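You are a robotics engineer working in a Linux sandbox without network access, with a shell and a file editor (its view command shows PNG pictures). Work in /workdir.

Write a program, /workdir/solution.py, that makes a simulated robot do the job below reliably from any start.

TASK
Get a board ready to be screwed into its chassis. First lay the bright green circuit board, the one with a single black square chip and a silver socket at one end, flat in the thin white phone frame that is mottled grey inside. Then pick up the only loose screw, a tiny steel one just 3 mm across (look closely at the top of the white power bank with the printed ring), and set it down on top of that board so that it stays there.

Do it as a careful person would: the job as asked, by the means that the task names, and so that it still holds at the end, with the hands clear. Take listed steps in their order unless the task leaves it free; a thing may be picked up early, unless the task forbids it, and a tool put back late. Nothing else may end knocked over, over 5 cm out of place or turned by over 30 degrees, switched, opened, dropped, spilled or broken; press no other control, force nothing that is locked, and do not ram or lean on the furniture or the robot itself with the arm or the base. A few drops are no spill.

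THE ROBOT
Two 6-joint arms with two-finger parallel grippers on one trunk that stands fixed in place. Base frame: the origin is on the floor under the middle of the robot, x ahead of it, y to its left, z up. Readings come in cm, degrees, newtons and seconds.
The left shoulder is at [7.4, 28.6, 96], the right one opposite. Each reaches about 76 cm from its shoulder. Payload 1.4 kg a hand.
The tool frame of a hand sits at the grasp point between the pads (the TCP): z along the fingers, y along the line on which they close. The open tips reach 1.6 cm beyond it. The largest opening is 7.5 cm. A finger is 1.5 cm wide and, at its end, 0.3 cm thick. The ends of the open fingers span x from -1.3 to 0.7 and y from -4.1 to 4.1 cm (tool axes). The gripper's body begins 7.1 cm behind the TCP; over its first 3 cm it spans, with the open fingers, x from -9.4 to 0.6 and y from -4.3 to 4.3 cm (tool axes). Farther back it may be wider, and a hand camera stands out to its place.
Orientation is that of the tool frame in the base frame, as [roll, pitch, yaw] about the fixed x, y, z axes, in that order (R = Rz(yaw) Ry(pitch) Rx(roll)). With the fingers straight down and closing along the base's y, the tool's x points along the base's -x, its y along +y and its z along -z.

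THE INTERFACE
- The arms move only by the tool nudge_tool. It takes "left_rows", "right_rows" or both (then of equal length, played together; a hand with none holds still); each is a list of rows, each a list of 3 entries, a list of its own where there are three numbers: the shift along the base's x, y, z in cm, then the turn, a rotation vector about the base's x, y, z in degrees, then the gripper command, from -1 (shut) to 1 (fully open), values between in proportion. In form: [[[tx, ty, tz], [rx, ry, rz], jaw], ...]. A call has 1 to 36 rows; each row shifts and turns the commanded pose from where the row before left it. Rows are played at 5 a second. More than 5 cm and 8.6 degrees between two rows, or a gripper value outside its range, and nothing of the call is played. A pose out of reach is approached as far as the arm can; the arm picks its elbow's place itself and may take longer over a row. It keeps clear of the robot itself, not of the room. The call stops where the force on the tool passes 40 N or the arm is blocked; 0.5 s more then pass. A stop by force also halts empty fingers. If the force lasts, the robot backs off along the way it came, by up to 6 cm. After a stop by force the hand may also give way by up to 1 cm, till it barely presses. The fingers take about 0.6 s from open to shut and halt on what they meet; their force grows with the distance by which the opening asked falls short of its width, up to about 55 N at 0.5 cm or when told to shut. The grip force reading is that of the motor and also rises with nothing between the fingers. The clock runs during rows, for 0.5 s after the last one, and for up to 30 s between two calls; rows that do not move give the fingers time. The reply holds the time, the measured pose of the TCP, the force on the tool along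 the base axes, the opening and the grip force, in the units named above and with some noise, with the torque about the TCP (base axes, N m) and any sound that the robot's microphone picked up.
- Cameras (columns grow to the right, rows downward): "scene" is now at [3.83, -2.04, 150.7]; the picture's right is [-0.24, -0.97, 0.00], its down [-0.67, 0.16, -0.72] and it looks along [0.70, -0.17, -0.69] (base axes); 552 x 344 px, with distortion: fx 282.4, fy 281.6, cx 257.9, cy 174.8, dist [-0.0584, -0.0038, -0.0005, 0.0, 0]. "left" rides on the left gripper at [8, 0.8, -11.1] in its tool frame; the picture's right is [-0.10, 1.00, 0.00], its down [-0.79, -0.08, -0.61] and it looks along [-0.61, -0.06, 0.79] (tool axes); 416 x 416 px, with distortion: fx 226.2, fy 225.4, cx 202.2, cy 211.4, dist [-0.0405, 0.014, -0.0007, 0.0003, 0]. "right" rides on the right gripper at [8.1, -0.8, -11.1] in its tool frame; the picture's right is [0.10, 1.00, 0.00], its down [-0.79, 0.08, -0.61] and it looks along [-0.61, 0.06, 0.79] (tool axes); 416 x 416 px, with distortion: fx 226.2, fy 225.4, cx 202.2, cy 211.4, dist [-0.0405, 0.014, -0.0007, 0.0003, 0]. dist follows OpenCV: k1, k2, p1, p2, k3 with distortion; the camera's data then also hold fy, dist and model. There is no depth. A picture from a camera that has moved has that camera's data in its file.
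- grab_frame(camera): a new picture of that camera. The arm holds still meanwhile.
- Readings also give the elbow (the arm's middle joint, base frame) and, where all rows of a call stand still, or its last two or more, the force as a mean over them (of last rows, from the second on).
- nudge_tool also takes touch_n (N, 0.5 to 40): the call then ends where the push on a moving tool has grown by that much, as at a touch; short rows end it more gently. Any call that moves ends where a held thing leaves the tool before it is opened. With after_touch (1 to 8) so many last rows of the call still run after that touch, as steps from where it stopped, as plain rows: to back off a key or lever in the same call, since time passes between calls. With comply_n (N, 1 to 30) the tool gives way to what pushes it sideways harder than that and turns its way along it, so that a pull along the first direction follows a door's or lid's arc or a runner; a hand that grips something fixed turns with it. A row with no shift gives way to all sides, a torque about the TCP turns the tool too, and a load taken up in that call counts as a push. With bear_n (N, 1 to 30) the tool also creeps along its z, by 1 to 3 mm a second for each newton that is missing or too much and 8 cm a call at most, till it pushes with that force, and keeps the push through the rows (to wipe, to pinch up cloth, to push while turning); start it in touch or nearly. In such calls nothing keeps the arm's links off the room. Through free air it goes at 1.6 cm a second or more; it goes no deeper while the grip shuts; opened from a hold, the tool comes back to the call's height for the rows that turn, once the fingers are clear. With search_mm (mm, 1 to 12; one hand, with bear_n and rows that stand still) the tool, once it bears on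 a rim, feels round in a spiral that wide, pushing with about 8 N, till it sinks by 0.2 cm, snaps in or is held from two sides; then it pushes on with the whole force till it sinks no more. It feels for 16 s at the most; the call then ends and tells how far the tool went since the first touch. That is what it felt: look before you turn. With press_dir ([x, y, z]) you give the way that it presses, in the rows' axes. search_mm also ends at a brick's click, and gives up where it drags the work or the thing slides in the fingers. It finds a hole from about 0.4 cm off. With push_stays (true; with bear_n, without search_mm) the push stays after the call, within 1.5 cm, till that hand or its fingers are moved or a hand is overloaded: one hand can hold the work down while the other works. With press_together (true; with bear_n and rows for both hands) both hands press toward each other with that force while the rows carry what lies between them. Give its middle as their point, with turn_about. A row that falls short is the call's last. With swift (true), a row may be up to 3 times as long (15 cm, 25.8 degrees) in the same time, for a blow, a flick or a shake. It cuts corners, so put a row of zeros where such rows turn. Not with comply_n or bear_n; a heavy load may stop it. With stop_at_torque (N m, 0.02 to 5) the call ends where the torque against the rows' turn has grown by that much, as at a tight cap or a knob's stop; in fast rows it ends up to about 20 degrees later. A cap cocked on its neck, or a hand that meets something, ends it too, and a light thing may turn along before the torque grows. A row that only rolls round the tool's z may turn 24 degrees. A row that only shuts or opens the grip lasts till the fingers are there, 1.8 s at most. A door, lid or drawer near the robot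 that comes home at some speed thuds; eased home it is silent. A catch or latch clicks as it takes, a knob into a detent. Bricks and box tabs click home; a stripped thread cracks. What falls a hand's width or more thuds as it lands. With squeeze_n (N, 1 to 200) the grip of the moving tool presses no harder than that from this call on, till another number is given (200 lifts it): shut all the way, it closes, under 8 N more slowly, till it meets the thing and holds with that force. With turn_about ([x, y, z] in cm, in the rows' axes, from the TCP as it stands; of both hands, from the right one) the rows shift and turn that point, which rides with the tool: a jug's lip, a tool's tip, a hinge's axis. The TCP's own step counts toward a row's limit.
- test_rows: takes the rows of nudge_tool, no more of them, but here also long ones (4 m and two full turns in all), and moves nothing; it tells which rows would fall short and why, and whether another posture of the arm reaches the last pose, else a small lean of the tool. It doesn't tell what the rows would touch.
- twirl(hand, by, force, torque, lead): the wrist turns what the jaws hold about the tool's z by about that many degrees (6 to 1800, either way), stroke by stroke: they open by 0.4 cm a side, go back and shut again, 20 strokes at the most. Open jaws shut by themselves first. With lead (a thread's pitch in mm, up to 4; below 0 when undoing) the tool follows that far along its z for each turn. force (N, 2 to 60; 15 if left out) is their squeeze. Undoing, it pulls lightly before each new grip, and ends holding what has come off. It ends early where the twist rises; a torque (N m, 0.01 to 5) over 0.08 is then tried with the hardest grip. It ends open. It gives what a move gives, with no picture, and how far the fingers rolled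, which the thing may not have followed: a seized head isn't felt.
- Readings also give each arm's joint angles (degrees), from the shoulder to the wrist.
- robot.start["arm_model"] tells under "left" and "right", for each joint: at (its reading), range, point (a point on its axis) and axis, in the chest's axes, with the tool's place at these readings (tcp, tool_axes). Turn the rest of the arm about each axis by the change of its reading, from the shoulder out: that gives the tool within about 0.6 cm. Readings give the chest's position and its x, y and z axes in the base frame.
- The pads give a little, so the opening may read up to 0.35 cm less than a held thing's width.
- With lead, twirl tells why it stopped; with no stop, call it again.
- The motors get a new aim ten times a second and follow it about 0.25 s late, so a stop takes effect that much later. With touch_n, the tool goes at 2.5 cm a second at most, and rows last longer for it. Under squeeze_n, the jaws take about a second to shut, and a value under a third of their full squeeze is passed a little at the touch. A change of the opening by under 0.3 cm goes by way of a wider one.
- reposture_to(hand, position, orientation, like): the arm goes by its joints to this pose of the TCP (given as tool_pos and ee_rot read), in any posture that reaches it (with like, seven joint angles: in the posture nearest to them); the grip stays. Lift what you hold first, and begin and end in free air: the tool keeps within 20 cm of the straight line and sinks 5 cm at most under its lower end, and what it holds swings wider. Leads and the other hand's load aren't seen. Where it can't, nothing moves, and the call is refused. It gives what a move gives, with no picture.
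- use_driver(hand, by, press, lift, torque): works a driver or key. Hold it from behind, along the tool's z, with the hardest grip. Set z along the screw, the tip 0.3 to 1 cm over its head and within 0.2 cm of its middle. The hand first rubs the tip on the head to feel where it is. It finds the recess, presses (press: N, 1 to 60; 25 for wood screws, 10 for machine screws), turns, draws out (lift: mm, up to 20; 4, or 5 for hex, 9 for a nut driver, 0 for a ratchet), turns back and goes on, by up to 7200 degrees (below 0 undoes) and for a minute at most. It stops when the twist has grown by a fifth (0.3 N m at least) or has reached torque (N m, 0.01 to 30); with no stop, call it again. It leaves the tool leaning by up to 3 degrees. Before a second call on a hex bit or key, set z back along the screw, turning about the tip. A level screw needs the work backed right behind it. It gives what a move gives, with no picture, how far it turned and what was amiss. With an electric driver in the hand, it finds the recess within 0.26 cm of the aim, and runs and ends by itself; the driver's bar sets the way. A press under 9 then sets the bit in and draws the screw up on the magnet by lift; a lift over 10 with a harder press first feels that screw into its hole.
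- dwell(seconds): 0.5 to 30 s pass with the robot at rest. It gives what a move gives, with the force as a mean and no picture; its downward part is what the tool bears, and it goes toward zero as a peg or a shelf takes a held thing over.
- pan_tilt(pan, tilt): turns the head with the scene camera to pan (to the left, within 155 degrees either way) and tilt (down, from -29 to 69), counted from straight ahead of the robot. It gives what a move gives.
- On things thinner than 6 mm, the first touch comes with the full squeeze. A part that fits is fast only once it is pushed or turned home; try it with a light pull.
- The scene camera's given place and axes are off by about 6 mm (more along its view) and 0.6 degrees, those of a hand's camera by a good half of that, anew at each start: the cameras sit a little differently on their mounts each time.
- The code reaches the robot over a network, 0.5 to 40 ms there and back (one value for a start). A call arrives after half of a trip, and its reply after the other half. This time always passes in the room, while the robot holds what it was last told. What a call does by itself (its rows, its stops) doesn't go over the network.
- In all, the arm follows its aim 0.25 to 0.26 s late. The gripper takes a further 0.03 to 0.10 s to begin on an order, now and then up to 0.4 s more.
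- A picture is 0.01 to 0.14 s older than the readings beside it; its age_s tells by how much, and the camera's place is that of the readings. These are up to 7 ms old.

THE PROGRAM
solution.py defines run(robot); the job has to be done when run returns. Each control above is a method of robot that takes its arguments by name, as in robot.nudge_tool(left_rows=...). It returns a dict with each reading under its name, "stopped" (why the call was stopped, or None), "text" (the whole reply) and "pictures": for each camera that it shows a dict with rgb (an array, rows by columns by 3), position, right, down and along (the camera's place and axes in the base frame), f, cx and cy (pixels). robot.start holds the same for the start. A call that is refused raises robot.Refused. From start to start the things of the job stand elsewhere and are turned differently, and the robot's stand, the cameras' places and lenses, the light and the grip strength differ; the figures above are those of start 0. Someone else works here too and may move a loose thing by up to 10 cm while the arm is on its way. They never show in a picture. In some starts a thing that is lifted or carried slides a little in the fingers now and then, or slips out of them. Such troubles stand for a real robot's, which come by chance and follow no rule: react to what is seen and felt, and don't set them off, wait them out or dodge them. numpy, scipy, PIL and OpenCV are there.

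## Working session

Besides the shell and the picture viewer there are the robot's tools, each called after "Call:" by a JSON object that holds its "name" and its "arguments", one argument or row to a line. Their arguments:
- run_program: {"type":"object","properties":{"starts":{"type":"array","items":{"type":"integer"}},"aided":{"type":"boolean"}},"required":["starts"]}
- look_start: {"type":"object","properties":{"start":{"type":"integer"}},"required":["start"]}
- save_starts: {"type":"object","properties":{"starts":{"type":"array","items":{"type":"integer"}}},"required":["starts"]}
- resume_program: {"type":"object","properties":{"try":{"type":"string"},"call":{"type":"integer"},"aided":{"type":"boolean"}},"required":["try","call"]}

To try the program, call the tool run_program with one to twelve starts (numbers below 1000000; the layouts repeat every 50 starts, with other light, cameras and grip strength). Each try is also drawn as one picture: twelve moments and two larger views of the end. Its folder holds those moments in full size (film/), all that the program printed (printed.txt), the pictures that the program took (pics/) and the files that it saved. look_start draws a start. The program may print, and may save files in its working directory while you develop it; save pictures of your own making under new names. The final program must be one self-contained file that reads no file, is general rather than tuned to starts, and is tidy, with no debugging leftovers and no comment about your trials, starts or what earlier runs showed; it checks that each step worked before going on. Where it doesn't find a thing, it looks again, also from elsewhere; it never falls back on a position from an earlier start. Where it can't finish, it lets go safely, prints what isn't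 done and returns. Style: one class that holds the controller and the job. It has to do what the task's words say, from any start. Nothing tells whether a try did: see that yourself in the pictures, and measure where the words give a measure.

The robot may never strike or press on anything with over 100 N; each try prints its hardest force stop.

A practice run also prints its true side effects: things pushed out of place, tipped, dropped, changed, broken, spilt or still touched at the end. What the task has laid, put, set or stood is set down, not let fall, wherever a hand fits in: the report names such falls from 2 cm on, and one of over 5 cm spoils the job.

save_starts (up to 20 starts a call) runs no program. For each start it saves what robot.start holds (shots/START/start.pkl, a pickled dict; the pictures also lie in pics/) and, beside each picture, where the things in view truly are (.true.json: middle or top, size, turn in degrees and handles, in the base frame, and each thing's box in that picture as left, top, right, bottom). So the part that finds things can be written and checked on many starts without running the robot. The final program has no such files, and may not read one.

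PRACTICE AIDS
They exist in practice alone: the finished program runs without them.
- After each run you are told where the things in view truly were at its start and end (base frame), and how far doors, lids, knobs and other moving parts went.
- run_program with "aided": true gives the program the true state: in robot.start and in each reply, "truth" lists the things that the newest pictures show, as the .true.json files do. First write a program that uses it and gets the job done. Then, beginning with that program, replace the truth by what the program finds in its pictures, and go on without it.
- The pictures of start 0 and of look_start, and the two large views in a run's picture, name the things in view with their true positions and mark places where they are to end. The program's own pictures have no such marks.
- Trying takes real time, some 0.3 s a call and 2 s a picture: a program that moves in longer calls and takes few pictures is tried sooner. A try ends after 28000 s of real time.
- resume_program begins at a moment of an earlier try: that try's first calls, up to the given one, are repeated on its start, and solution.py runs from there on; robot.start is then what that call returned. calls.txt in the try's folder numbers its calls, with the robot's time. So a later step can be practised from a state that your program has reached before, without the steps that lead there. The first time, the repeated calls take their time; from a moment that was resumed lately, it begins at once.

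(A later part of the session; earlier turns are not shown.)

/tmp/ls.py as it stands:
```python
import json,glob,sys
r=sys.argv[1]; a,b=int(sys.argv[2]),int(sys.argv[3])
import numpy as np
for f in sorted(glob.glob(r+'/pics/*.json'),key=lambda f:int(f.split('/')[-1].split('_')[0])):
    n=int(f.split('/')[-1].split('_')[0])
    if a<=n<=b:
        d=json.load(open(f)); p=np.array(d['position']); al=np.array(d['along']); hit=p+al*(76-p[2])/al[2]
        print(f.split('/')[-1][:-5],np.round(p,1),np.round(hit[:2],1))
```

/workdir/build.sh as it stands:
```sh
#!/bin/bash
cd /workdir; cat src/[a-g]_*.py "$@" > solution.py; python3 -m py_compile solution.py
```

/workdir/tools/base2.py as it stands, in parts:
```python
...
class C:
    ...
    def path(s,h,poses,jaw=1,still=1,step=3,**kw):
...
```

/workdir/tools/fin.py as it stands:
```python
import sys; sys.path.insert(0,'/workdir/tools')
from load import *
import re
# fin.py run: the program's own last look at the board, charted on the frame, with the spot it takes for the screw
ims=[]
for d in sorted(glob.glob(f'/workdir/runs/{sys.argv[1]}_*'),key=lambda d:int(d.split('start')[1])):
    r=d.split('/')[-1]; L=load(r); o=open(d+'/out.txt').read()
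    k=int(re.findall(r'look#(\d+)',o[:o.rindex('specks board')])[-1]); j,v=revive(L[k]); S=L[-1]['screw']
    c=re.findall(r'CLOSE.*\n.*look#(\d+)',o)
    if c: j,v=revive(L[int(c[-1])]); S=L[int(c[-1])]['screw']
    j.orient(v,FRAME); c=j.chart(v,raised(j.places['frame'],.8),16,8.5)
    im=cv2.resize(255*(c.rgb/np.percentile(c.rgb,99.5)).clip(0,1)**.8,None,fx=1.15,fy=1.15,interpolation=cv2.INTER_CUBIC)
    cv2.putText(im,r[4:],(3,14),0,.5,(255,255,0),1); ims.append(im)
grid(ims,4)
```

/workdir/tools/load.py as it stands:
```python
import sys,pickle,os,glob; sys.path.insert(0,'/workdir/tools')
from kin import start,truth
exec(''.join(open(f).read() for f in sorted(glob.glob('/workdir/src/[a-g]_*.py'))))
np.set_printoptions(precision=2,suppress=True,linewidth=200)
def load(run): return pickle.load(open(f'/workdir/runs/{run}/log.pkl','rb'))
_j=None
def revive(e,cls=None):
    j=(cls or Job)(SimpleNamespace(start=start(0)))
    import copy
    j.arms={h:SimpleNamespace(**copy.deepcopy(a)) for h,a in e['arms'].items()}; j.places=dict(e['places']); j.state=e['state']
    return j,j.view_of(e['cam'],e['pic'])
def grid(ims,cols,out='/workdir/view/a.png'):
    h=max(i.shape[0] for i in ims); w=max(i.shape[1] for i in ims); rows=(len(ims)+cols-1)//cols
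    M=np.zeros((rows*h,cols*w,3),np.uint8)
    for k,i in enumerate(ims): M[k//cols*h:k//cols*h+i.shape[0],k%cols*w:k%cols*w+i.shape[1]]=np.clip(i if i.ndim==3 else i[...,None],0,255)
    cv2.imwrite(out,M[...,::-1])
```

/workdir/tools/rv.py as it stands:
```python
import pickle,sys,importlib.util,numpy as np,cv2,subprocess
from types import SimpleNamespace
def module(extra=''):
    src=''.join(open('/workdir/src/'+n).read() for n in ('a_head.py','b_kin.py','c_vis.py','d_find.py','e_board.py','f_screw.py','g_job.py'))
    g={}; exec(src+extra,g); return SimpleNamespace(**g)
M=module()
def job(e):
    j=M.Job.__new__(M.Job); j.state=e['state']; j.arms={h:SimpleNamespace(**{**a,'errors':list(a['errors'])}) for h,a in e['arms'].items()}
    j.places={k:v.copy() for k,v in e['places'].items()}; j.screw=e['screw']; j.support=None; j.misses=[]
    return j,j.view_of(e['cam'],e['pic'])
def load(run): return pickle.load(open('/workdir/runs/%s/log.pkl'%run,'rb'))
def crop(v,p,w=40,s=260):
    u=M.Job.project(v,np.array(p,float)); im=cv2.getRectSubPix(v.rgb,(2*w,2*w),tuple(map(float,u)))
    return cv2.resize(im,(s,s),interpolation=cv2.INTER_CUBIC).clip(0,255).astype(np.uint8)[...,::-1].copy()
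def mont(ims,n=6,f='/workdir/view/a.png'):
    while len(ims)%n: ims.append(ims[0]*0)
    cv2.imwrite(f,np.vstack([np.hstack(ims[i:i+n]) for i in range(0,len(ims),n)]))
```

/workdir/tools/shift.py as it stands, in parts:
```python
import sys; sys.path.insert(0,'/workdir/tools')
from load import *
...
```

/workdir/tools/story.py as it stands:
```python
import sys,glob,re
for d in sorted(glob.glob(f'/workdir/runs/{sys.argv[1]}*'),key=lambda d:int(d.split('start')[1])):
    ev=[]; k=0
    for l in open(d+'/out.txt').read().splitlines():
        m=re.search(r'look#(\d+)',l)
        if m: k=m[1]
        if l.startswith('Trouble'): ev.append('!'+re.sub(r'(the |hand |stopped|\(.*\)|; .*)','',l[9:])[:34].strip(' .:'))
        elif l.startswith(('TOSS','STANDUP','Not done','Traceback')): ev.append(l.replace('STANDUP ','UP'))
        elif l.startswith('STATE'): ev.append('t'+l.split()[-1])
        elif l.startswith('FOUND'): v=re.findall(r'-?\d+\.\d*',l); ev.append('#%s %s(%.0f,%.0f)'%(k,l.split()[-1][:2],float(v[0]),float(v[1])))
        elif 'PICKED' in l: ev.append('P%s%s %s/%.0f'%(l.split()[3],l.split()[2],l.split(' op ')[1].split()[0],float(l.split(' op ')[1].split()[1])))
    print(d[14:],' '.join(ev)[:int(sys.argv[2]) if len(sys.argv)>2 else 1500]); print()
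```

```bash
cd /workdir; python3 tools/story.py 070; python3 tools/fin.py 070
```

```text
070_start154 #10 ba(53,17) !fingers missed screw #19 ba(53,16) !fingers missed screw !screw is nowhere to be seen !screw is nowhere to be seen !screw is nowhere to be seen !screw is nowhere to be seen #143 ba(56,20) !fingers missed screw !screw is nowhere to be seen Not done: the screw isn't set on the board.

070_start166 #11 ba(43,17) Pl14 0.08/5 #18 bo(45,-17)

070_start168 !frame is no longer where it was #18 ba(48,12) !fingers missed screw #27 ba(48,12) Pl16 0.07/9 #34 bo(57,-9)

070_start225 #10 ba(43,17) !fingers missed screw #19 ba(43,17) Pl14 0.05/11 !left :  in row 18 : held thing lef #30 No(42,-0) !fingers missed screw #39 No(42,-0) !fingers have no room around screw #46 No(42,-0) !fingers have no room around screw #53 No(42,-0) !fingers missed screw #67 No(42,-0) !fingers missed screw #93 No(43,-0) Pr14 0.2/12 #118 ba(43,7) !fingers have no room around screw #134 No(43,-1) Pr14 0.2/19 #138 No(43,-2) Pr14 0.05/10 #143 bo(40,-3)

070_start229 #10 ba(53,12) Pl14 0.04/14 #16 No(47,-4) Pr14 0.23/10 #19 No(47,-4) !fingers missed screw #24 No(47,-4) Pr14 0.08/5 #30 bo(63,-10)

070_start236 !frame is no longer where it was #18 ba(43,17) !fingers missed screw #30 ba(44,17) Pl14 0.06/10 #39 bo(56,-9)
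```

View /workdir/view/a.png

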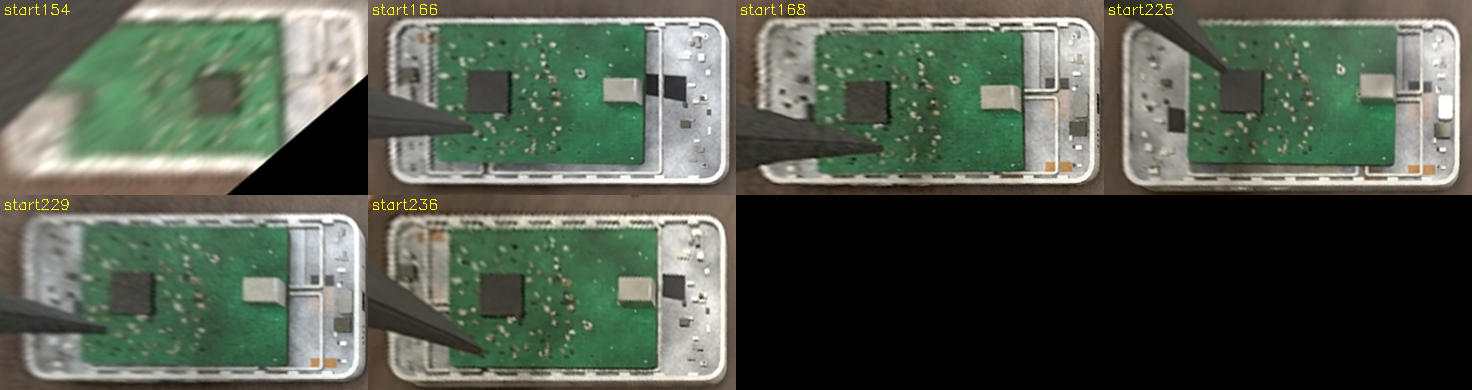

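```bash
cd /workdir; awk '/^PLAN/{p=1} p' runs/070_start154/out.txt | grep -v "spot\|poised" | cut -c1-200 | head -90; grep specks runs/070_start154/out.txt | awk '{print $2,$3,$4,$5}' | sort -t' ' -k2 -n -r | head -20 | tr '\n' ';'
```

```text
PLAN left board ((0, 0, 0.16), 44) 6.0s
  look#11 left t=112 
  look#12 left t=114 
    jaw 3.0 l true [52.34 14.68 85.26] lag [-0.2  -0.18 -0.73] [0.2 0.8 0.1] F [3.11, -1.13, -0.39] op 2.95 0.1  116.4
  look#13 left t=118 
    specks bank 16.6@[53.  16.7] 4.4@[54.8 15.1] 3.8@[53.4 12.7]
    trace z-floor/aim-floor 2.02/1.60 1.70/1.25 1.63/0.90 1.61/0.55 1.59/0.20 1.65/1.08
    down l true [53.14 16.67 78.06] lag [ 0.17 -0.04  0.57] [-0.1 -0.5  0.1] F [1.8, -0.2, 2.7] op 2.95 0.1  128.0
  look#14 left t=128 
    specks bank 15.6@[53.  16.5] 7.2@[54.2 16.6] 4.6@[53.3 12.5]
    sighted miss [-0.21  0.2  -0.01]
    trace z-floor/aim-floor 2.08/1.60 1.80/1.25 1.66/0.90 1.64/0.55 1.59/0.20 1.68/1.08
    down l true [52.91 16.45 78.09] lag [ 0.19 -0.17  0.6 ] [-0.2 -0.6 -0.1] F [3.1, -1.0, 1.7] op 2.95 0.0  142.5
  look#15 left t=142 
    specks bank 21.5@[53.1 16.6] 5.7@[53.3 12.6] 4.9@[54.8 15.1]
    sighted miss [-0.03 -0.14 -0.12]
    landed miss [-0.05 -0.13  0.13] [ 0.2  0.1 -0. ] l true [52.91 16.45 78.13] lag [ 0.19 -0.17  0.6 ] [-0.2 -0.6 -0.1] F [3.1, -1.0, 1.7] op 2.95 0.0  142.5
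    jaw 1.2 l true [52.99 16.5  78.09] lag [ 0.27 -0.12  0.56] [-0.1 -0.7 -0.1] F [0.46, 0.07, 1.6] op 1.16 0.1  144.1
    jaw 0.7 l true [53.01 16.54 78.06] lag [ 0.29 -0.08  0.53] [-0.1 -0.6  0. ] F [-5.03, 1.29, 1.67] op 0.71 0.1  145.4
    jaw 0.0 l true [53.19 16.45 78.24] lag [ 0.47 -0.17  0.72] [-0.1 -1.1 -0. ] F [-0.39, 0.17, 2.04] op 0.0 0.1  146.7
    jaw 0.7 l true [53.18 16.46 78.24] lag [ 0.46 -0.16  0.72] [-0.1 -1.1 -0. ] F [-0.45, 0.25, 1.88] op 0.6 0.0  148.0
Trouble: the fingers missed the screw.
    jaw 7.5 l true [54.17 16.19 80.84] lag [-0.35  0.08 -1.11] [0.3 1.3 0. ] F [2.05, -0.33, -1.59] op 7.49 0.1  151.5
  look#16 scene t=158 
survey {'power bank': (array([53.35, 14.5 , 76.  ]), 89), 'frame': (array([62.4, -4.1, 76. ]), 164), 'board': (array([63.25, -4.3 , 76.  ]), -17)}
  look#17 right t=165 
    seated True [-0.32 -0.24  0.6 ] 179.50148451691587
  look#18 left t=176 
  look#19 left t=178 
    specks bank 15.3@[53.1 16.5] 4.2@[51.6 12.5] 3.9@[53.3 12.6]
FOUND [53.07 16.49 77.8 ] power bank
PLAN left board ((0, 0, 0.16), 46) 5.8s
  look#20 left t=187 
  look#21 left t=189 
    jaw 3.0 l true [52.64 14.9  85.46] lag [ 0.1   0.01 -0.53] [ 0.   0.7 -0.2] F [-0.95, 0.06, -1.0] op 3.0 0.1  193.6
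  look#22 left t=196 
    specks bank 19.0@[53.1 16.6] 7.2@[54.9 15.5] 3.0@[53.3  6. ]
    trace z-floor/aim-floor 2.10/1.60 1.73/1.25 1.64/0.90 1.62/0.55 1.58/0.20 1.66/1.07
    down l true [53.44 16.44 78.09] lag [ 0.28 -0.09  0.6 ] [-0.3 -0.8 -0. ] F [1.2, -0.2, 0.8] op 3.0 0.2  212.0
  look#23 left t=212 
    specks bank 12.6@[52.9 16.5] 11.4@[54.8 15.3] 4.8@[54.2 16.8]
    sighted miss [-0.5   0.04  0.08]
    trace z-floor/aim-floor 2.04/1.60 1.71/1.25 1.66/0.90 1.61/0.55 1.62/0.20 1.67/1.11
    down l true [52.92 16.45 78.1 ] lag [ 0.2  -0.11  0.56] [-0.3 -0.7 -0. ] F [2.9, -0.3, 2.4] op 2.98 0.2  223.0
  look#24 left t=223 
    specks bank 13.2@[52.9 16.5] 5.1@[54.7 15. ] 3.8@[53.3 12.6]
    sighted miss [-0.06 -0.05 -0.06]
    landed miss [ 0.02 -0.06  0.08] [-0.1 -0.1 -0.1] l true [52.92 16.45 78.11] lag [ 0.2  -0.11  0.56] [-0.3 -0.7 -0. ] F [2.9, -0.3, 2.4] op 2.98 0.2  223.0
    jaw 1.2 l true [52.95 16.58 78.1 ] lag [0.22 0.02 0.55] [ 0.1 -0.9  0. ] F [0.22, 0.13, 0.96] op 1.19 0.0  225.3
    jaw 0.7 l true [52.92 16.53 78.11] lag [ 0.2  -0.03  0.56] [-0.1 -0.8  0. ] F [-1.08, 0.3, 1.08] op 0.76 0.3  226.6
    jaw 0.0 l true [52.91 16.58 78.1 ] lag [0.19 0.02 0.55] [-0.  -0.7  0.1] F [-0.99, 0.36, 1.11] op 0.0 0.0  228.0
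    jaw 0.7 l true [52.91 16.48 78.09] lag [ 0.19 -0.08  0.54] [-0.2 -0.7 -0. ] F [-1.68, 0.74, 1.22] op 0.6 0.1  229.3
Trouble: the fingers missed the screw.
    jaw 7.5 l true [54.06 16.13 81.03] lag [-0.21  0.   -0.76] [0.3 0.9 0. ] F [3.96, -0.59, -1.5] op 7.5 0.0  232.7
  look#25 scene t=240 
survey {'power bank': (array([53.35, 14.5 , 76.  ]), 89), 'frame': (array([62.4, -4.1, 76. ]), 164), 'board': (array([62.9, -4.3, 76. ]), -17)}
  look#26 right t=246 
    seated True [-0.33 -0.24  0.6 ] 179.39853936733442
  look#27 left t=257 
  look#28 left t=260 
    specks bank 4.3@[51.7 12.5] 3.6@[54.1 16.8] 3.5@[54.9 12.6]
  look#29 left t=262 
  look#30 left t=265 
    specks bank 4.3@[52.3 16.1] 3.2@[54.3  6.8] 2.7@[53.8 16.5]
  look#31 left t=267 
  look#32 left t=270 
    specks bank 5.3@[55.4 19.8] 3.3@[54.  16.5] 2.6@[54.8 12.7]
  look#33 left t=272 
    specks wood 2.7@[61.6 16. ] 2.4@[47.3  9.4] 2.1@[46.6 21. ]
  look#34 left t=275 
    specks wood 2.2@[48. 15.] 2.0@[46.2 15.8] 1.9@[42.9 15. ]
  look#35 left t=279 
    specks wood 2.5@[51.9 -0.9] 2.2@[61.6  9.9] 1.8@[61.7  5.7]
  look#36 left t=282 
    specks wood 2.3@[60.5 29.3] 1.7@[59.5 29.7] 1.6@[48.5 24.1]
  look#37 left t=286 
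    specks wood 2.1@[69.9 17.4] 2.0@[71.5 12. ] 2.0@[72.5 15.9]
  look#38 right t=296 
    seated True [-0.32 -0.25  0.6 ] 179.38482590514425
    specks board 2.1@[63.7 -3.8] 0.9@[66.  -6.6] 0.9@[66. -2.]
  look#39 left t=306 
    specks wood 3.8@[42.2  5.4] 3.0@[36.8 -2.8] 2.6@[49.8  1.6]
  look#40 left t=309 
    specks wood 2.1@[48.7 24.6] 2.0@[40.2 33.6] 1.9@[49.8 35.8]
  look#41 left t=314 
    specks wood 2.4@[57.1  1.7] 2.3@[67.8  1.3] 2.2@[72.3 11.9]
  look#42 left t=317 
    specks wood 2.0@[71.5 27.1] 1.8@[63.6 24.6] 1.7@[63.9 21.1]
  look#43 right t=327 
    specks wood 1.8@[53.2 -7.5] 1.4@[46.5 -7.4] 1.4@[ 48.3 -10.5]
bank 21.5@[53.1 16.6] 5.7@[53.3;bank 19.5@[52.9 16.6] 3.8@[51.6;bank 19.0@[53.1 16.6] 7.2@[54.9;bank 16.6@[53. 16.7] 4.4@[54.8;bank 15.6@[53. 16.5] 7.2@[54.2;bank 15.3@[53.1 16.5] 4.2@[51.6;bank 13.2@[52.9 16.5] 5.1@[54.7;bank 12.6@[52.9 16.5] 11.4@[54.8;bank 6.0@[54.5 12.6] 5.8@[55.;bank 5.4@[55.5 19.7] 4.8@[53.;bank 5.3@[55.4 19.8] 3.3@[54.;bank 4.6@[54.2 6.7] 3.3@[54.8;bank 4.3@[52.3 16.1] 3.2@[54.3;bank 4.3@[51.7 12.5] 3.6@[54.1;bank 4.2@[55.7 12.5] 3.8@[54.5;bank 4.2@[54.4 16.8] 3.9@[55.5;wood 4.0@[67. 27.] 2.6@[73.2;bank 4.0@[55.3 12.5] 2.9@[52.1;bank 4.0@[54.4 6.5] 2.8@[52.7;bank 3.9@[53.3 12.4] 3.2@[54.9;
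```

```bash
cd /workdir; cat > /tmp/v.py <<'E'
import sys; sys.path.insert(0,'/workdir/tools')
from rv import *
L=load('070_start154'); ims=[]
for k in (20,27,24,34,37,41):
    im=L[k]['pic']['rgb'][:290,:,::-1]; im=cv2.resize(im,(780,544),interpolation=cv2.INTER_CUBIC); cv2.putText(im,str(k),(5,20),0,.7,(0,255,255),2); ims.append(im)
mont(ims,2)
E
python3 /tmp/v.py
```

```text
(no output)
```

View /workdir/view/a.png

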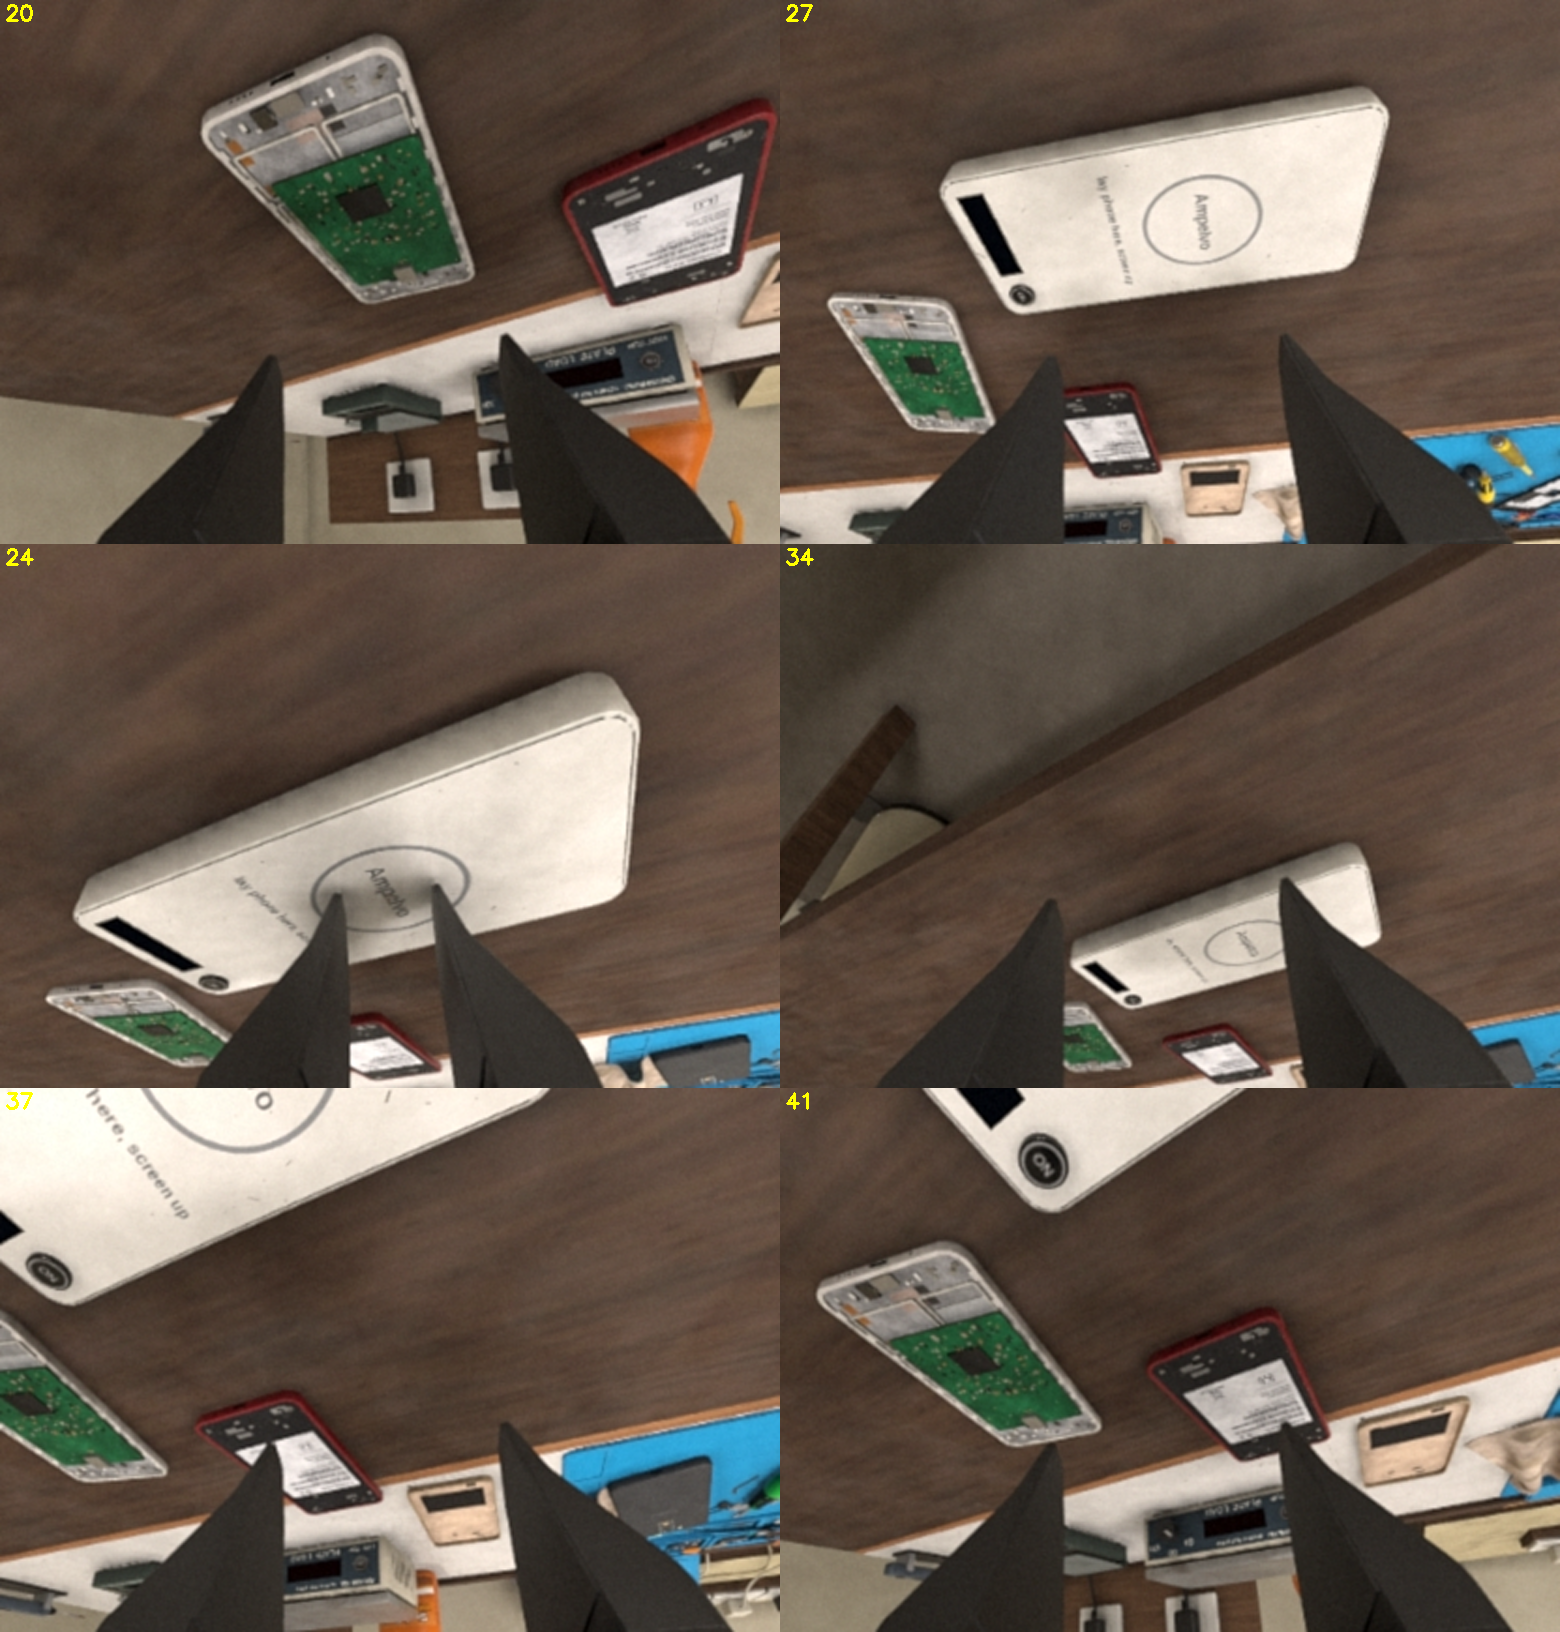

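```bash
cd /workdir; cp -r src src_old10; ./build.sh src/z_run.py; awk 'length>120' solution.py; cp solution.py final_v3.py; tail -50 solution.py
```

```text
            if self.support is BOARD:
                return
            self.move_screw()
        require(False, "the screw keeps ending up elsewhere")

    # ------------------------------------------------------------------ the job

    def let_go(self):
        """Put whatever a hand still holds back where it was taken from, and lift the hands off the work."""
        for hand, arm in self.arms.items():
            self.rise(hand)
            if self.holds(hand):
                self.travel(hand, self.above(hand, arm.taken_at, 3))
                self.land(hand, arm.taken_at, (1.5, 1.5), 0.1)
                self.release(hand)
            arm.load = None

    def withdraw(self):
        self.let_go()
        for hand in HANDS:
            self.park(hand)

    def attempt(self, steps, tries):
        """Carry out steps in order, starting afresh whenever a check fails; tells how many are done."""
        for _ in range(tries):
            done = 0
            try:
                self.let_go()
                for step in steps:
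                    step()
                    done += 1
                break
            except (RuntimeError, ArithmeticError, ValueError, self.robot.Refused) as trouble:
                print(f"Trouble: {trouble}.")
                self.troubles.append(str(trouble))
                if self.troubles.count(str(trouble)) > 8 or self.vain_searches > 4:
                    break
        return done

    def run(self):
        for hand in HANDS:
            self.calibrate_mount(hand, self.robot.start["pictures"][hand])
        done = self.attempt([self.lay_board, self.set_screw], 25)
        for part in ("the board isn't laid in the frame", "the screw isn't set on the board")[done:]:
            print(f"Not done: {part}.")
        self.attempt([self.withdraw], 3)


def run(robot):
    Job(robot).run()
```

Call:
{"name": "run_program", "arguments": {
  "starts": [40,41,42,43,44,45,46,47,48,49]
}}

```text
start 40: the program ran to its end; ended at 2578 s after 1218 calls; force stops 0; side effects: none; picture: runs/071_start40/film.png
truly, at the start (base frame, cm): charging board middle [39.6, -23.9, 76.3], turned 133.0 degrees; white phone frame middle [43.0, -7.2, 76.3], turned 114.0 degrees; wireless power bank middle [47.9, 15.0, 76.9], turned 0.0 degrees; power bank button middle [50.4, 6.9, 77.9], slid to -0.0 (shut 0.0, open 0.2); red opened phone middle [68.5, 7.0, 76.4], turned -90.0 degrees
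truly, at the end (base frame, cm): charging board middle [43.0, -7.0, 76.9], turned 115.0 degrees; white phone frame middle [43.0, -7.2, 76.3], turned 114.0 degrees; wireless power bank middle [47.9, 14.9, 76.9], turned 0.0 degrees; power bank button middle [50.4, 6.8, 77.9], slid to -0.0 (shut 0.0, open 0.2)
truly, parts that move: power bank button slides from 0 (shut) to 2 (open) mm: -0 at the start, -0 to -0 on the way, -0 at the end; hot plate dial turns from -50 (shut) to 50 (open) degrees: -50 at the start, -50 to -50 on the way, -50 at the end; hot plate power button slides from 0 (shut) to 2 (open) mm: -0 at the start, -0 to -0 on the way, -0 at the end; charger power button slides from 0 (shut) to 2 (open) mm: -0 at the start, -0 to -0 on the way, -0 at the end; charger lid turns from 0 (shut) to 105 (open) degrees: -0 at the start, -0 to -0 on the way, -0 at the end; middle mat lid turns from 0 (shut) to 142 (open) degrees: -0 at the start, -0 to -0 on the way, -0 at the end; right mat lid turns from 0 (shut) to 142 (open) degrees: -0 at the start, -0 to -0 on the way, -0 at the end
Trouble: the left hand stopped: stopped in row 18 (left hand): the held thing left the tool; the commanded pose is now the measured one.
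Trouble: the screw is no longer where it was.
Trouble: the fingers missed the screw.
Trouble: the screw is nowhere to be seen.
Trouble: the fingers missed the screw.
Trouble: the screw is nowhere to be seen.
Trouble: the fingers missed the screw.
Trouble: the fingers missed the screw.
Trouble: the fingers missed the screw.
Trouble: the fingers missed the screw.
Trouble: the screw is nowhere to be seen.
Trouble: the screw is nowhere to be seen.
Trouble: the fingers missed the screw.
Trouble: the fingers missed the screw.
Trouble: the fingers missed the screw.
Not done: the screw isn't set on the board.

start 41: the program ran to its end; ended at 208 s after 123 calls; force stops 0; side effects: none; picture: runs/071_start41/film.png
truly, at the start (base frame, cm): charging board middle [50.3, -22.7, 76.3], turned -107.0 degrees; white phone frame middle [55.7, -4.9, 76.3], turned 126.0 degrees; power bank button middle [55.4, 6.9, 77.9], slid to -0.0 (shut 0.0, open 0.2); wireless power bank middle [52.9, 15.0, 76.9], turned 0.0 degrees
truly, at the end (base frame, cm): charging board middle [55.7, -5.0, 76.9], turned -55.0 degrees; white phone frame middle [55.7, -4.9, 76.3], turned 126.0 degrees; wireless power bank middle [53.0, 15.3, 76.9], turned 0.0 degrees
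truly, parts that move: power bank button slides from 0 (shut) to 2 (open) mm: -0 at the start, -0 to -0 on the way, -0 at the end; hot plate dial turns from -50 (shut) to 50 (open) degrees: -50 at the start, -50 to -50 on the way, -50 at the end; hot plate power button slides from 0 (shut) to 2 (open) mm: -0 at the start, -0 to -0 on the way, -0 at the end; charger lid turns from 0 (shut) to 105 (open) degrees: -0 at the start, -0 to -0 on the way, -0 at the end

start 42: the program ran to its end; ended at 180 s after 104 calls; force stops 0; side effects: none; picture: runs/071_start42/film.png
truly, at the start (base frame, cm): charging board middle [48.5, -27.5, 76.3], turned -39.0 degrees; white phone frame middle [60.1, -12.8, 76.3], turned -69.0 degrees; wireless power bank middle [47.9, 10.0, 76.9], turned 0.0 degrees; power bank button middle [50.4, 1.9, 77.9], slid to -0.0 (shut 0.0, open 0.2); red opened phone middle [68.5, 2.0, 76.4], turned -90.0 degrees
truly, at the end (base frame, cm): charging board middle [50.8, -14.5, 76.9], turned -65.0 degrees; white phone frame middle [50.8, -14.3, 76.3], turned -65.0 degrees; wireless power bank middle [47.8, 9.7, 76.9], turned 0.0 degrees
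truly, parts that move: power bank button slides from 0 (shut) to 2 (open) mm: -0 at the start, -0 to -0 on the way, -0 at the end; hot plate dial turns from -50 (shut) to 50 (open) degrees: -50 at the start, -50 to -50 on the way, -50 at the end; charger lid turns from 0 (shut) to 105 (open) degrees: -0 at the start, -0 to -0 on the way, -0 at the end; hot plate power button slides from 0 (shut) to 2 (open) mm: -0 at the start, -0 to -0 on the way, -0 at the end; charger power button slides from 0 (shut) to 2 (open) mm: -0 at the start, -0 to -0 on the way, -0 at the end
Trouble: the right hand's camera doesn't find the frame.

start 43: the program ran to its end; ended at 627 s after 416 calls; force stops 0; side effects: none; picture: runs/071_start43/film.png
truly, at the start (base frame, cm): charging board middle [54.2, -29.0, 76.3], turned 5.0 degrees; white phone frame middle [61.0, -12.8, 76.3], turned 39.0 degrees; wireless power bank middle [52.9, 10.0, 76.9], turned 0.0 degrees; power bank button middle [55.4, 1.9, 77.9], slid to -0.0 (shut 0.0, open 0.2)
truly, at the end (base frame, cm): charging board middle [67.0, -19.3, 76.9], turned 35.0 degrees; white phone frame middle [67.0, -19.3, 76.3], turned 36.0 degrees; wireless power bank middle [53.1, 10.4, 76.9], turned 0.0 degrees
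truly, parts that move: power bank button slides from 0 (shut) to 2 (open) mm: -0 at the start, -0 to -0 on the way, -0 at the end; hot plate dial turns from -50 (shut) to 50 (open) degrees: -50 at the start, -50 to -50 on the way, -50 at the end; hot plate power button slides from 0 (shut) to 2 (open) mm: -0 at the start, -0 to -0 on the way, -0 at the end; charger lid turns from 0 (shut) to 105 (open) degrees: -0 at the start, -0 to -0 on the way, -0 at the end; charger power button slides from 0 (shut) to 2 (open) mm: -0 at the start, -0 to -0 on the way, -0 at the end
Trouble: the fingers missed the screw.
Trouble: the fingers missed the screw.
Trouble: the fingers missed the screw.

start 44: the program ran to its end; ended at 223 s after 130 calls; force stops 0; side effects: none; picture: runs/071_start44/film.png
truly, at the start (base frame, cm): charging board middle [38.1, -31.8, 76.3], turned 121.0 degrees; white phone frame middle [50.8, -10.0, 76.3], turned 159.0 degrees; power bank button middle [50.4, 1.9, 77.9], slid to -0.0 (shut 0.0, open 0.2); wireless power bank middle [47.9, 10.0, 76.9], turned 0.0 degrees
truly, at the end (base frame, cm): charging board middle [46.2, -15.8, 76.9], turned 155.0 degrees; white phone frame middle [46.2, -16.0, 76.3], turned 154.0 degrees; wireless power bank middle [47.8, 9.9, 76.9], turned 0.0 degrees
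truly, parts that move: power bank button slides from 0 (shut) to 2 (open) mm: -0 at the start, -0 to -0 on the way, -0 at the end; hot plate dial turns from -50 (shut) to 50 (open) degrees: -50 at the start, -50 to -50 on the way, -50 at the end; charger lid turns from 0 (shut) to 105 (open) degrees: -0 at the start, -0 to -0 on the way, -0 at the end; hot plate power button slides from 0 (shut) to 2 (open) mm: -0 at the start, -0 to -0 on the way, -0 at the end; charger power button slides from 0 (shut) to 2 (open) mm: -0 at the start, -0 to -0 on the way, -0 at the end
Trouble: the frame is no longer where it was.

start 45: the program ran to its end; ended at 304 s after 172 calls; force stops 0; side effects: none; picture: runs/071_start45/film.png
truly, at the start (base frame, cm): charging board middle [51.5, -16.2, 76.3], turned 86.0 degrees; white phone frame middle [55.2, -0.8, 76.3], turned -13.0 degrees; power bank button middle [50.4, 11.9, 77.9], slid to -0.0 (shut 0.0, open 0.2); wireless power bank middle [47.9, 20.0, 76.9], turned 0.0 degrees; red opened phone middle [68.5, 12.0, 76.4], turned -90.0 degrees
truly, at the end (base frame, cm): charging board middle [55.7, -1.0, 76.9], turned 169.0 degrees; white phone frame middle [55.2, -0.8, 76.3], turned -13.0 degrees; wireless power bank middle [47.9, 20.0, 76.9], turned 0.0 degrees
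truly, parts that move: power bank button slides from 0 (shut) to 2 (open) mm: -0 at the start, -0 to -0 on the way, -0 at the end; hot plate dial turns from -50 (shut) to 50 (open) degrees: -50 at the start, -50 to -50 on the way, -50 at the end; hot plate power button slides from 0 (shut) to 2 (open) mm: -0 at the start, -0 to -0 on the way, -0 at the end; charger lid turns from 0 (shut) to 105 (open) degrees: -0 at the start, -0 to -0 on the way, -0 at the end
Trouble: the fingers missed the screw.

start 46: the program ran to its end; ended at 861 s after 457 calls; force stops 0; side effects: loose screw tipped; picture: runs/071_start46/film.png
truly, at the start (base frame, cm): charging board middle [42.9, -34.9, 76.3], turned 28.0 degrees; white phone frame middle [54.5, -16.0, 76.3], turned 64.0 degrees; power bank button middle [45.4, 1.9, 77.9], slid to -0.0 (shut 0.0, open 0.2); wireless power bank middle [42.9, 10.0, 76.9], turned 0.0 degrees; red opened phone middle [63.5, 2.0, 76.4], turned -90.0 degrees
truly, at the end (base frame, cm): charging board middle [54.1, -15.6, 76.9], turned 64.0 degrees; white phone frame middle [54.1, -15.7, 76.3], turned 64.0 degrees; wireless power bank middle [42.9, 10.0, 76.9], turned 0.0 degrees
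truly, parts that move: power bank button slides from 0 (shut) to 2 (open) mm: -0 at the start, -0 to -0 on the way, -0 at the end; hot plate dial turns from -50 (shut) to 50 (open) degrees: -50 at the start, -50 to -50 on the way, -50 at the end; hot plate power button slides from 0 (shut) to 2 (open) mm: -0 at the start, -0 to -0 on the way, -0 at the end; charger lid turns from 0 (shut) to 105 (open) degrees: -0 at the start, -0 to -0 on the way, -0 at the end; charger power button slides from 0 (shut) to 2 (open) mm: -0 at the start, -0 to -0 on the way, -0 at the end; soldering iron power button slides from 0 (shut) to 2 (open) mm: -0 at the start, -0 to -0 on the way, -0 at the end; alcohol spray bottle trigger turns from 0 (shut) to 20 (open) degrees: -0 at the start, -0 to -0 on the way, -0 at the end
Trouble: the right hand stopped: stopped in row 10 (right hand): the held thing left the tool; the commanded pose is now the measured one.
Trouble: the frame is no longer where it was.
Trouble: the left hand stopped: stopped in row 19 (left hand): the held thing left the tool; the commanded pose is now the measured one.
Trouble: the screw is nowhere to be seen.
Trouble: the screw is nowhere to be seen.
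Trouble: the screw is nowhere to be seen.
Trouble: the screw is nowhere to be seen.
Trouble: the screw is nowhere to be seen.
Not done: the screw isn't set on the board.

start 47: the program ran to its end; ended at 197 s after 115 calls; force stops 0; side effects: none; picture: runs/071_start47/film.png
truly, at the start (base frame, cm): charging board middle [42.2, -24.2, 76.3], turned -99.0 degrees; white phone frame middle [57.8, -11.4, 76.3], turned -126.0 degrees; wireless power bank middle [47.9, 15.0, 76.9], turned 0.0 degrees; power bank button middle [50.4, 6.9, 77.9], slid to -0.0 (shut 0.0, open 0.2); red opened phone middle [68.5, 7.0, 76.4], turned -90.0 degrees
truly, at the end (base frame, cm): charging board middle [58.2, -11.1, 76.9], turned -127.0 degrees; white phone frame middle [57.8, -11.4, 76.3], turned -126.0 degrees; wireless power bank middle [47.9, 15.0, 76.9], turned 0.0 degrees
truly, parts that move: power bank button slides from 0 (shut) to 2 (open) mm: -0 at the start, -0 to -0 on the way, -0 at the end; hot plate dial turns from -50 (shut) to 50 (open) degrees: -50 at the start, -50 to -50 on the way, -50 at the end; charger lid turns from 0 (shut) to 105 (open) degrees: -0 at the start, -0 to -0 on the way, -0 at the end; charger power button slides from 0 (shut) to 2 (open) mm: -0 at the start, -0 to -0 on the way, -0 at the end; hot plate power button slides from 0 (shut) to 2 (open) mm: -0 at the start, -0 to -0 on the way, -0 at the end

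start 48: the program ran to its end; ended at 324 s after 163 calls; force stops 0; side effects: none; picture: runs/071_start48/film.png
truly, at the start (base frame, cm): charging board middle [44.8, -12.5, 76.3], turned -124.0 degrees; white phone frame middle [63.9, -10.0, 76.3], turned -42.0 degrees; wireless power bank middle [52.9, 20.0, 76.9], turned 0.0 degrees; power bank button middle [55.4, 11.9, 77.9], slid to -0.0 (shut 0.0, open 0.2)
truly, at the end (base frame, cm): charging board middle [63.7, -10.0, 76.9], turned -42.0 degrees; white phone frame middle [64.0, -10.0, 76.3], turned -42.0 degrees; wireless power bank middle [52.9, 20.0, 76.9], turned 0.0 degrees; power bank button middle [55.4, 11.9, 77.9], slid to -0.0 (shut 0.0, open 0.2)
truly, parts that move: power bank button slides from 0 (shut) to 2 (open) mm: -0 at the start, -0 to -0 on the way, -0 at the end; hot plate dial turns from -50 (shut) to 50 (open) degrees: -50 at the start, -50 to -50 on the way, -50 at the end; charger lid turns from 0 (shut) to 105 (open) degrees: -0 at the start, -0 to -0 on the way, -0 at the end; charger power button slides from 0 (shut) to 2 (open) mm: -0 at the start, -0 to -0 on the way, -0 at the end; hot plate power button slides from 0 (shut) to 2 (open) mm: -0 at the start, -0 to -0 on the way, -0 at the end
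Trouble: the right hand stopped: stopped in row 11 (right hand): the held thing left the tool; the commanded pose is now the measured one.
Trouble: the right hand stopped: stopped in row 8 (right hand): the held thing left the tool; the commanded pose is now the measured one.

start 49: the program ran to its end; ended at 1406 s after 668 calls; force stops 0; side effects: loose screw tipped; loose screw was dragged, not carried; picture: runs/071_start49/film.png
truly, at the start (base frame, cm): charging board middle [55.8, -24.4, 76.3], turned -157.0 degrees; white phone frame middle [60.1, -7.4, 76.3], turned 157.0 degrees; power bank button middle [50.4, 6.9, 77.9], slid to -0.0 (shut 0.0, open 0.2); wireless power bank middle [47.9, 15.0, 76.9], turned 0.0 degrees
truly, at the end (base frame, cm): charging board middle [60.0, -7.2, 76.9], turned 158.0 degrees; white phone frame middle [60.1, -7.4, 76.3], turned 157.0 degrees; wireless power bank middle [47.9, 15.0, 76.9], turned 0.0 degrees; power bank button middle [50.5, 6.9, 77.9], slid to -0.0 (shut 0.0, open 0.2)
truly, parts that move: power bank button slides from 0 (shut) to 2 (open) mm: -0 at the start, -0 to -0 on the way, -0 at the end; hot plate dial turns from -50 (shut) to 50 (open) degrees: -50 at the start, -50 to -50 on the way, -50 at the end; hot plate power button slides from 0 (shut) to 2 (open) mm: -0 at the start, -0 to -0 on the way, -0 at the end; charger lid turns from 0 (shut) to 105 (open) degrees: -0 at the start, -0 to -0 on the way, -0 at the end; alcohol spray bottle trigger turns from 0 (shut) to 20 (open) degrees: -0 at the start, -0 to -0 on the way, -0 at the end; charger power button slides from 0 (shut) to 2 (open) mm: -0 at the start, -0 to -0 on the way, -0 at the end
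Trouble: the fingers missed the screw.
Trouble: the fingers missed the screw.
Trouble: the screw is nowhere to be seen.
Trouble: the fingers missed the screw.
Trouble: the fingers missed the screw.
Trouble: the screw is nowhere to be seen.
Trouble: the screw is nowhere to be seen.
Trouble: the screw is nowhere to be seen.
Trouble: the screw is nowhere to be seen.
Not done: the screw isn't set on the board.
```

```bash
cd /workdir; for s in 40 46 49; do echo == $s; grep -n pan_tilt runs/071_start$s/calls.txt | head -5 | tr '\n' ';'; echo; done; python3 /tmp/ls.py runs/071_start40 70 150 | head -24;  python3 /tmp/ls.py runs/071_start46 130 220 | head -24
```

```text
== 40
3:3 7.6 s pan_tilt;77:77 125.8 s pan_tilt;141:141 266.0 s pan_tilt;236:236 471.2 s pan_tilt;287:287 560.6 s pan_tilt;
== 46
3:3 8.0 s pan_tilt;43:43 66.9 s pan_tilt;85:85 135.7 s pan_tilt;172:172 286.8 s pan_tilt;227:227 382.0 s pan_tilt;
== 49
3:3 7.3 s pan_tilt;80:80 144.2 s pan_tilt;122:122 222.9 s pan_tilt;173:173 319.7 s pan_tilt;290:290 515.4 s pan_tilt;
071_left [39.2 20.4 89.3] [51.8 15.8]
082_left [38.3 20.6 89. ] [51.4 16. ]
097_scene [  3.   -0.5 149.2] [56.2 -4.2]
099_right [ 34.1 -14.7  95.1] [55.5  0.9]
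102_right [ 33.5 -13.5  95. ] [54.6  2.9]
104_right [ 34.2 -10.4  93.7] [55.6  8.4]
108_left [35.5 16.7 96.4] [61.7 15.8]
110_left [40.9 15.7 89. ] [70.7 14.6]
113_left [35.9 15.7 95.1] [60.2 15. ]
115_left [41.1 13.  89. ] [70.3  6.3]
117_left [36.8 15.8 95.8] [60.1 14.6]
120_left [41.  18.6 88.6] [70.3 21.7]
125_right [ 24.9 -11.8  94. ] [43.7 11.4]
127_right [ 32.8 -19.2  93.5] [57.3 -5.2]
131_left [34.4 15.6 95.2] [53.4  3.7]
135_right [43.4 -9.8 93.1] [70.4  8.8]
137_right [ 22.6 -20.4  93.4] [44.6 -3.9]
141_left [24.1 16.9 94.4] [42.3  1.4]
144_right [ 43.2 -18.   94. ] [69.8 -5.7]
148_left [44.5 14.4 95.1] [67.3  3.5]
134_right [ 31.8 -45.9  86.9] [ 42.9 -38.7]
139_right [ 50.4 -25.5  89.7] [58.9 -8.6]
152_right [ 43.5 -19.8  94.2] [ 66.  -10.6]
157_left [32.  12.4 95.7] [60.2 10.9]
159_left [35.6 10.2 88.1] [68.9  8.8]
162_left [41.9 -2.8 89.5] [ 83.5 -44.9]
164_left [33.5 15.5 95.9] [55.1  1.7]
167_left [35.1 16.8 90.8] [55.6  5. ]
176_left [33.6 17.4 88. ] [48.   8.8]
188_left [32.8 17.7 87.6] [48.   8.8]
206_scene [  3.   -0.5 149.2] [55.9 -4.2]
208_right [ 45.6 -19.2  95.5] [70.4 -9.2]
210_right [ 43.4 -20.   94.7] [ 66.3 -10.6]
212_right [ 40.3 -17.4  93. ] [63.5 -5.7]
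214_right [ 30.  -18.5  93.4] [52.6 -4.2]
217_right [ 39.2 -25.6  93.9] [ 66.6 -18.6]
219_right [41.5 -8.4 93.9] [64.5  9.3]
```

```bash
cd /workdir; cat > /tmp/m2.py <<'E'
import cv2,sys,numpy as np
ims=[]
for a in sys.argv[1:]:
    s,n=a.split('/')
    im=cv2.imread(f'/workdir/runs/071_start{s}/pics/{n}.png')[:260]
    im=cv2.resize(im,(832,520),interpolation=cv2.INTER_CUBIC); cv2.putText(im,a,(5,20),0,.7,(0,255,255),2); ims.append(im)
cv2.imwrite('/workdir/view/a.png',np.vstack([np.hstack(ims[i:i+2]) for i in range(0,len(ims),2)]))
E
python3 /tmp/ls.py runs/071_start40 40 70; python3 /tmp/m2.py 40/102_right 40/104_right 46/152_right 46/210_right 46/212_right 46/214_right
```

```text
046_right [ 33.3 -13.1  94.5] [53.   2.4]
051_left [36.  15.9 95.8] [64.2 13.9]
054_left [40.2 15.6 88. ] [70.9 14.8]
057_left [35.   2.4 94.8] [ 50.6 -14.8]
059_left [38.1 18.9 95.9] [57.8 11.1]
063_left [40.2 20.  91.9] [57.5 13.9]
```

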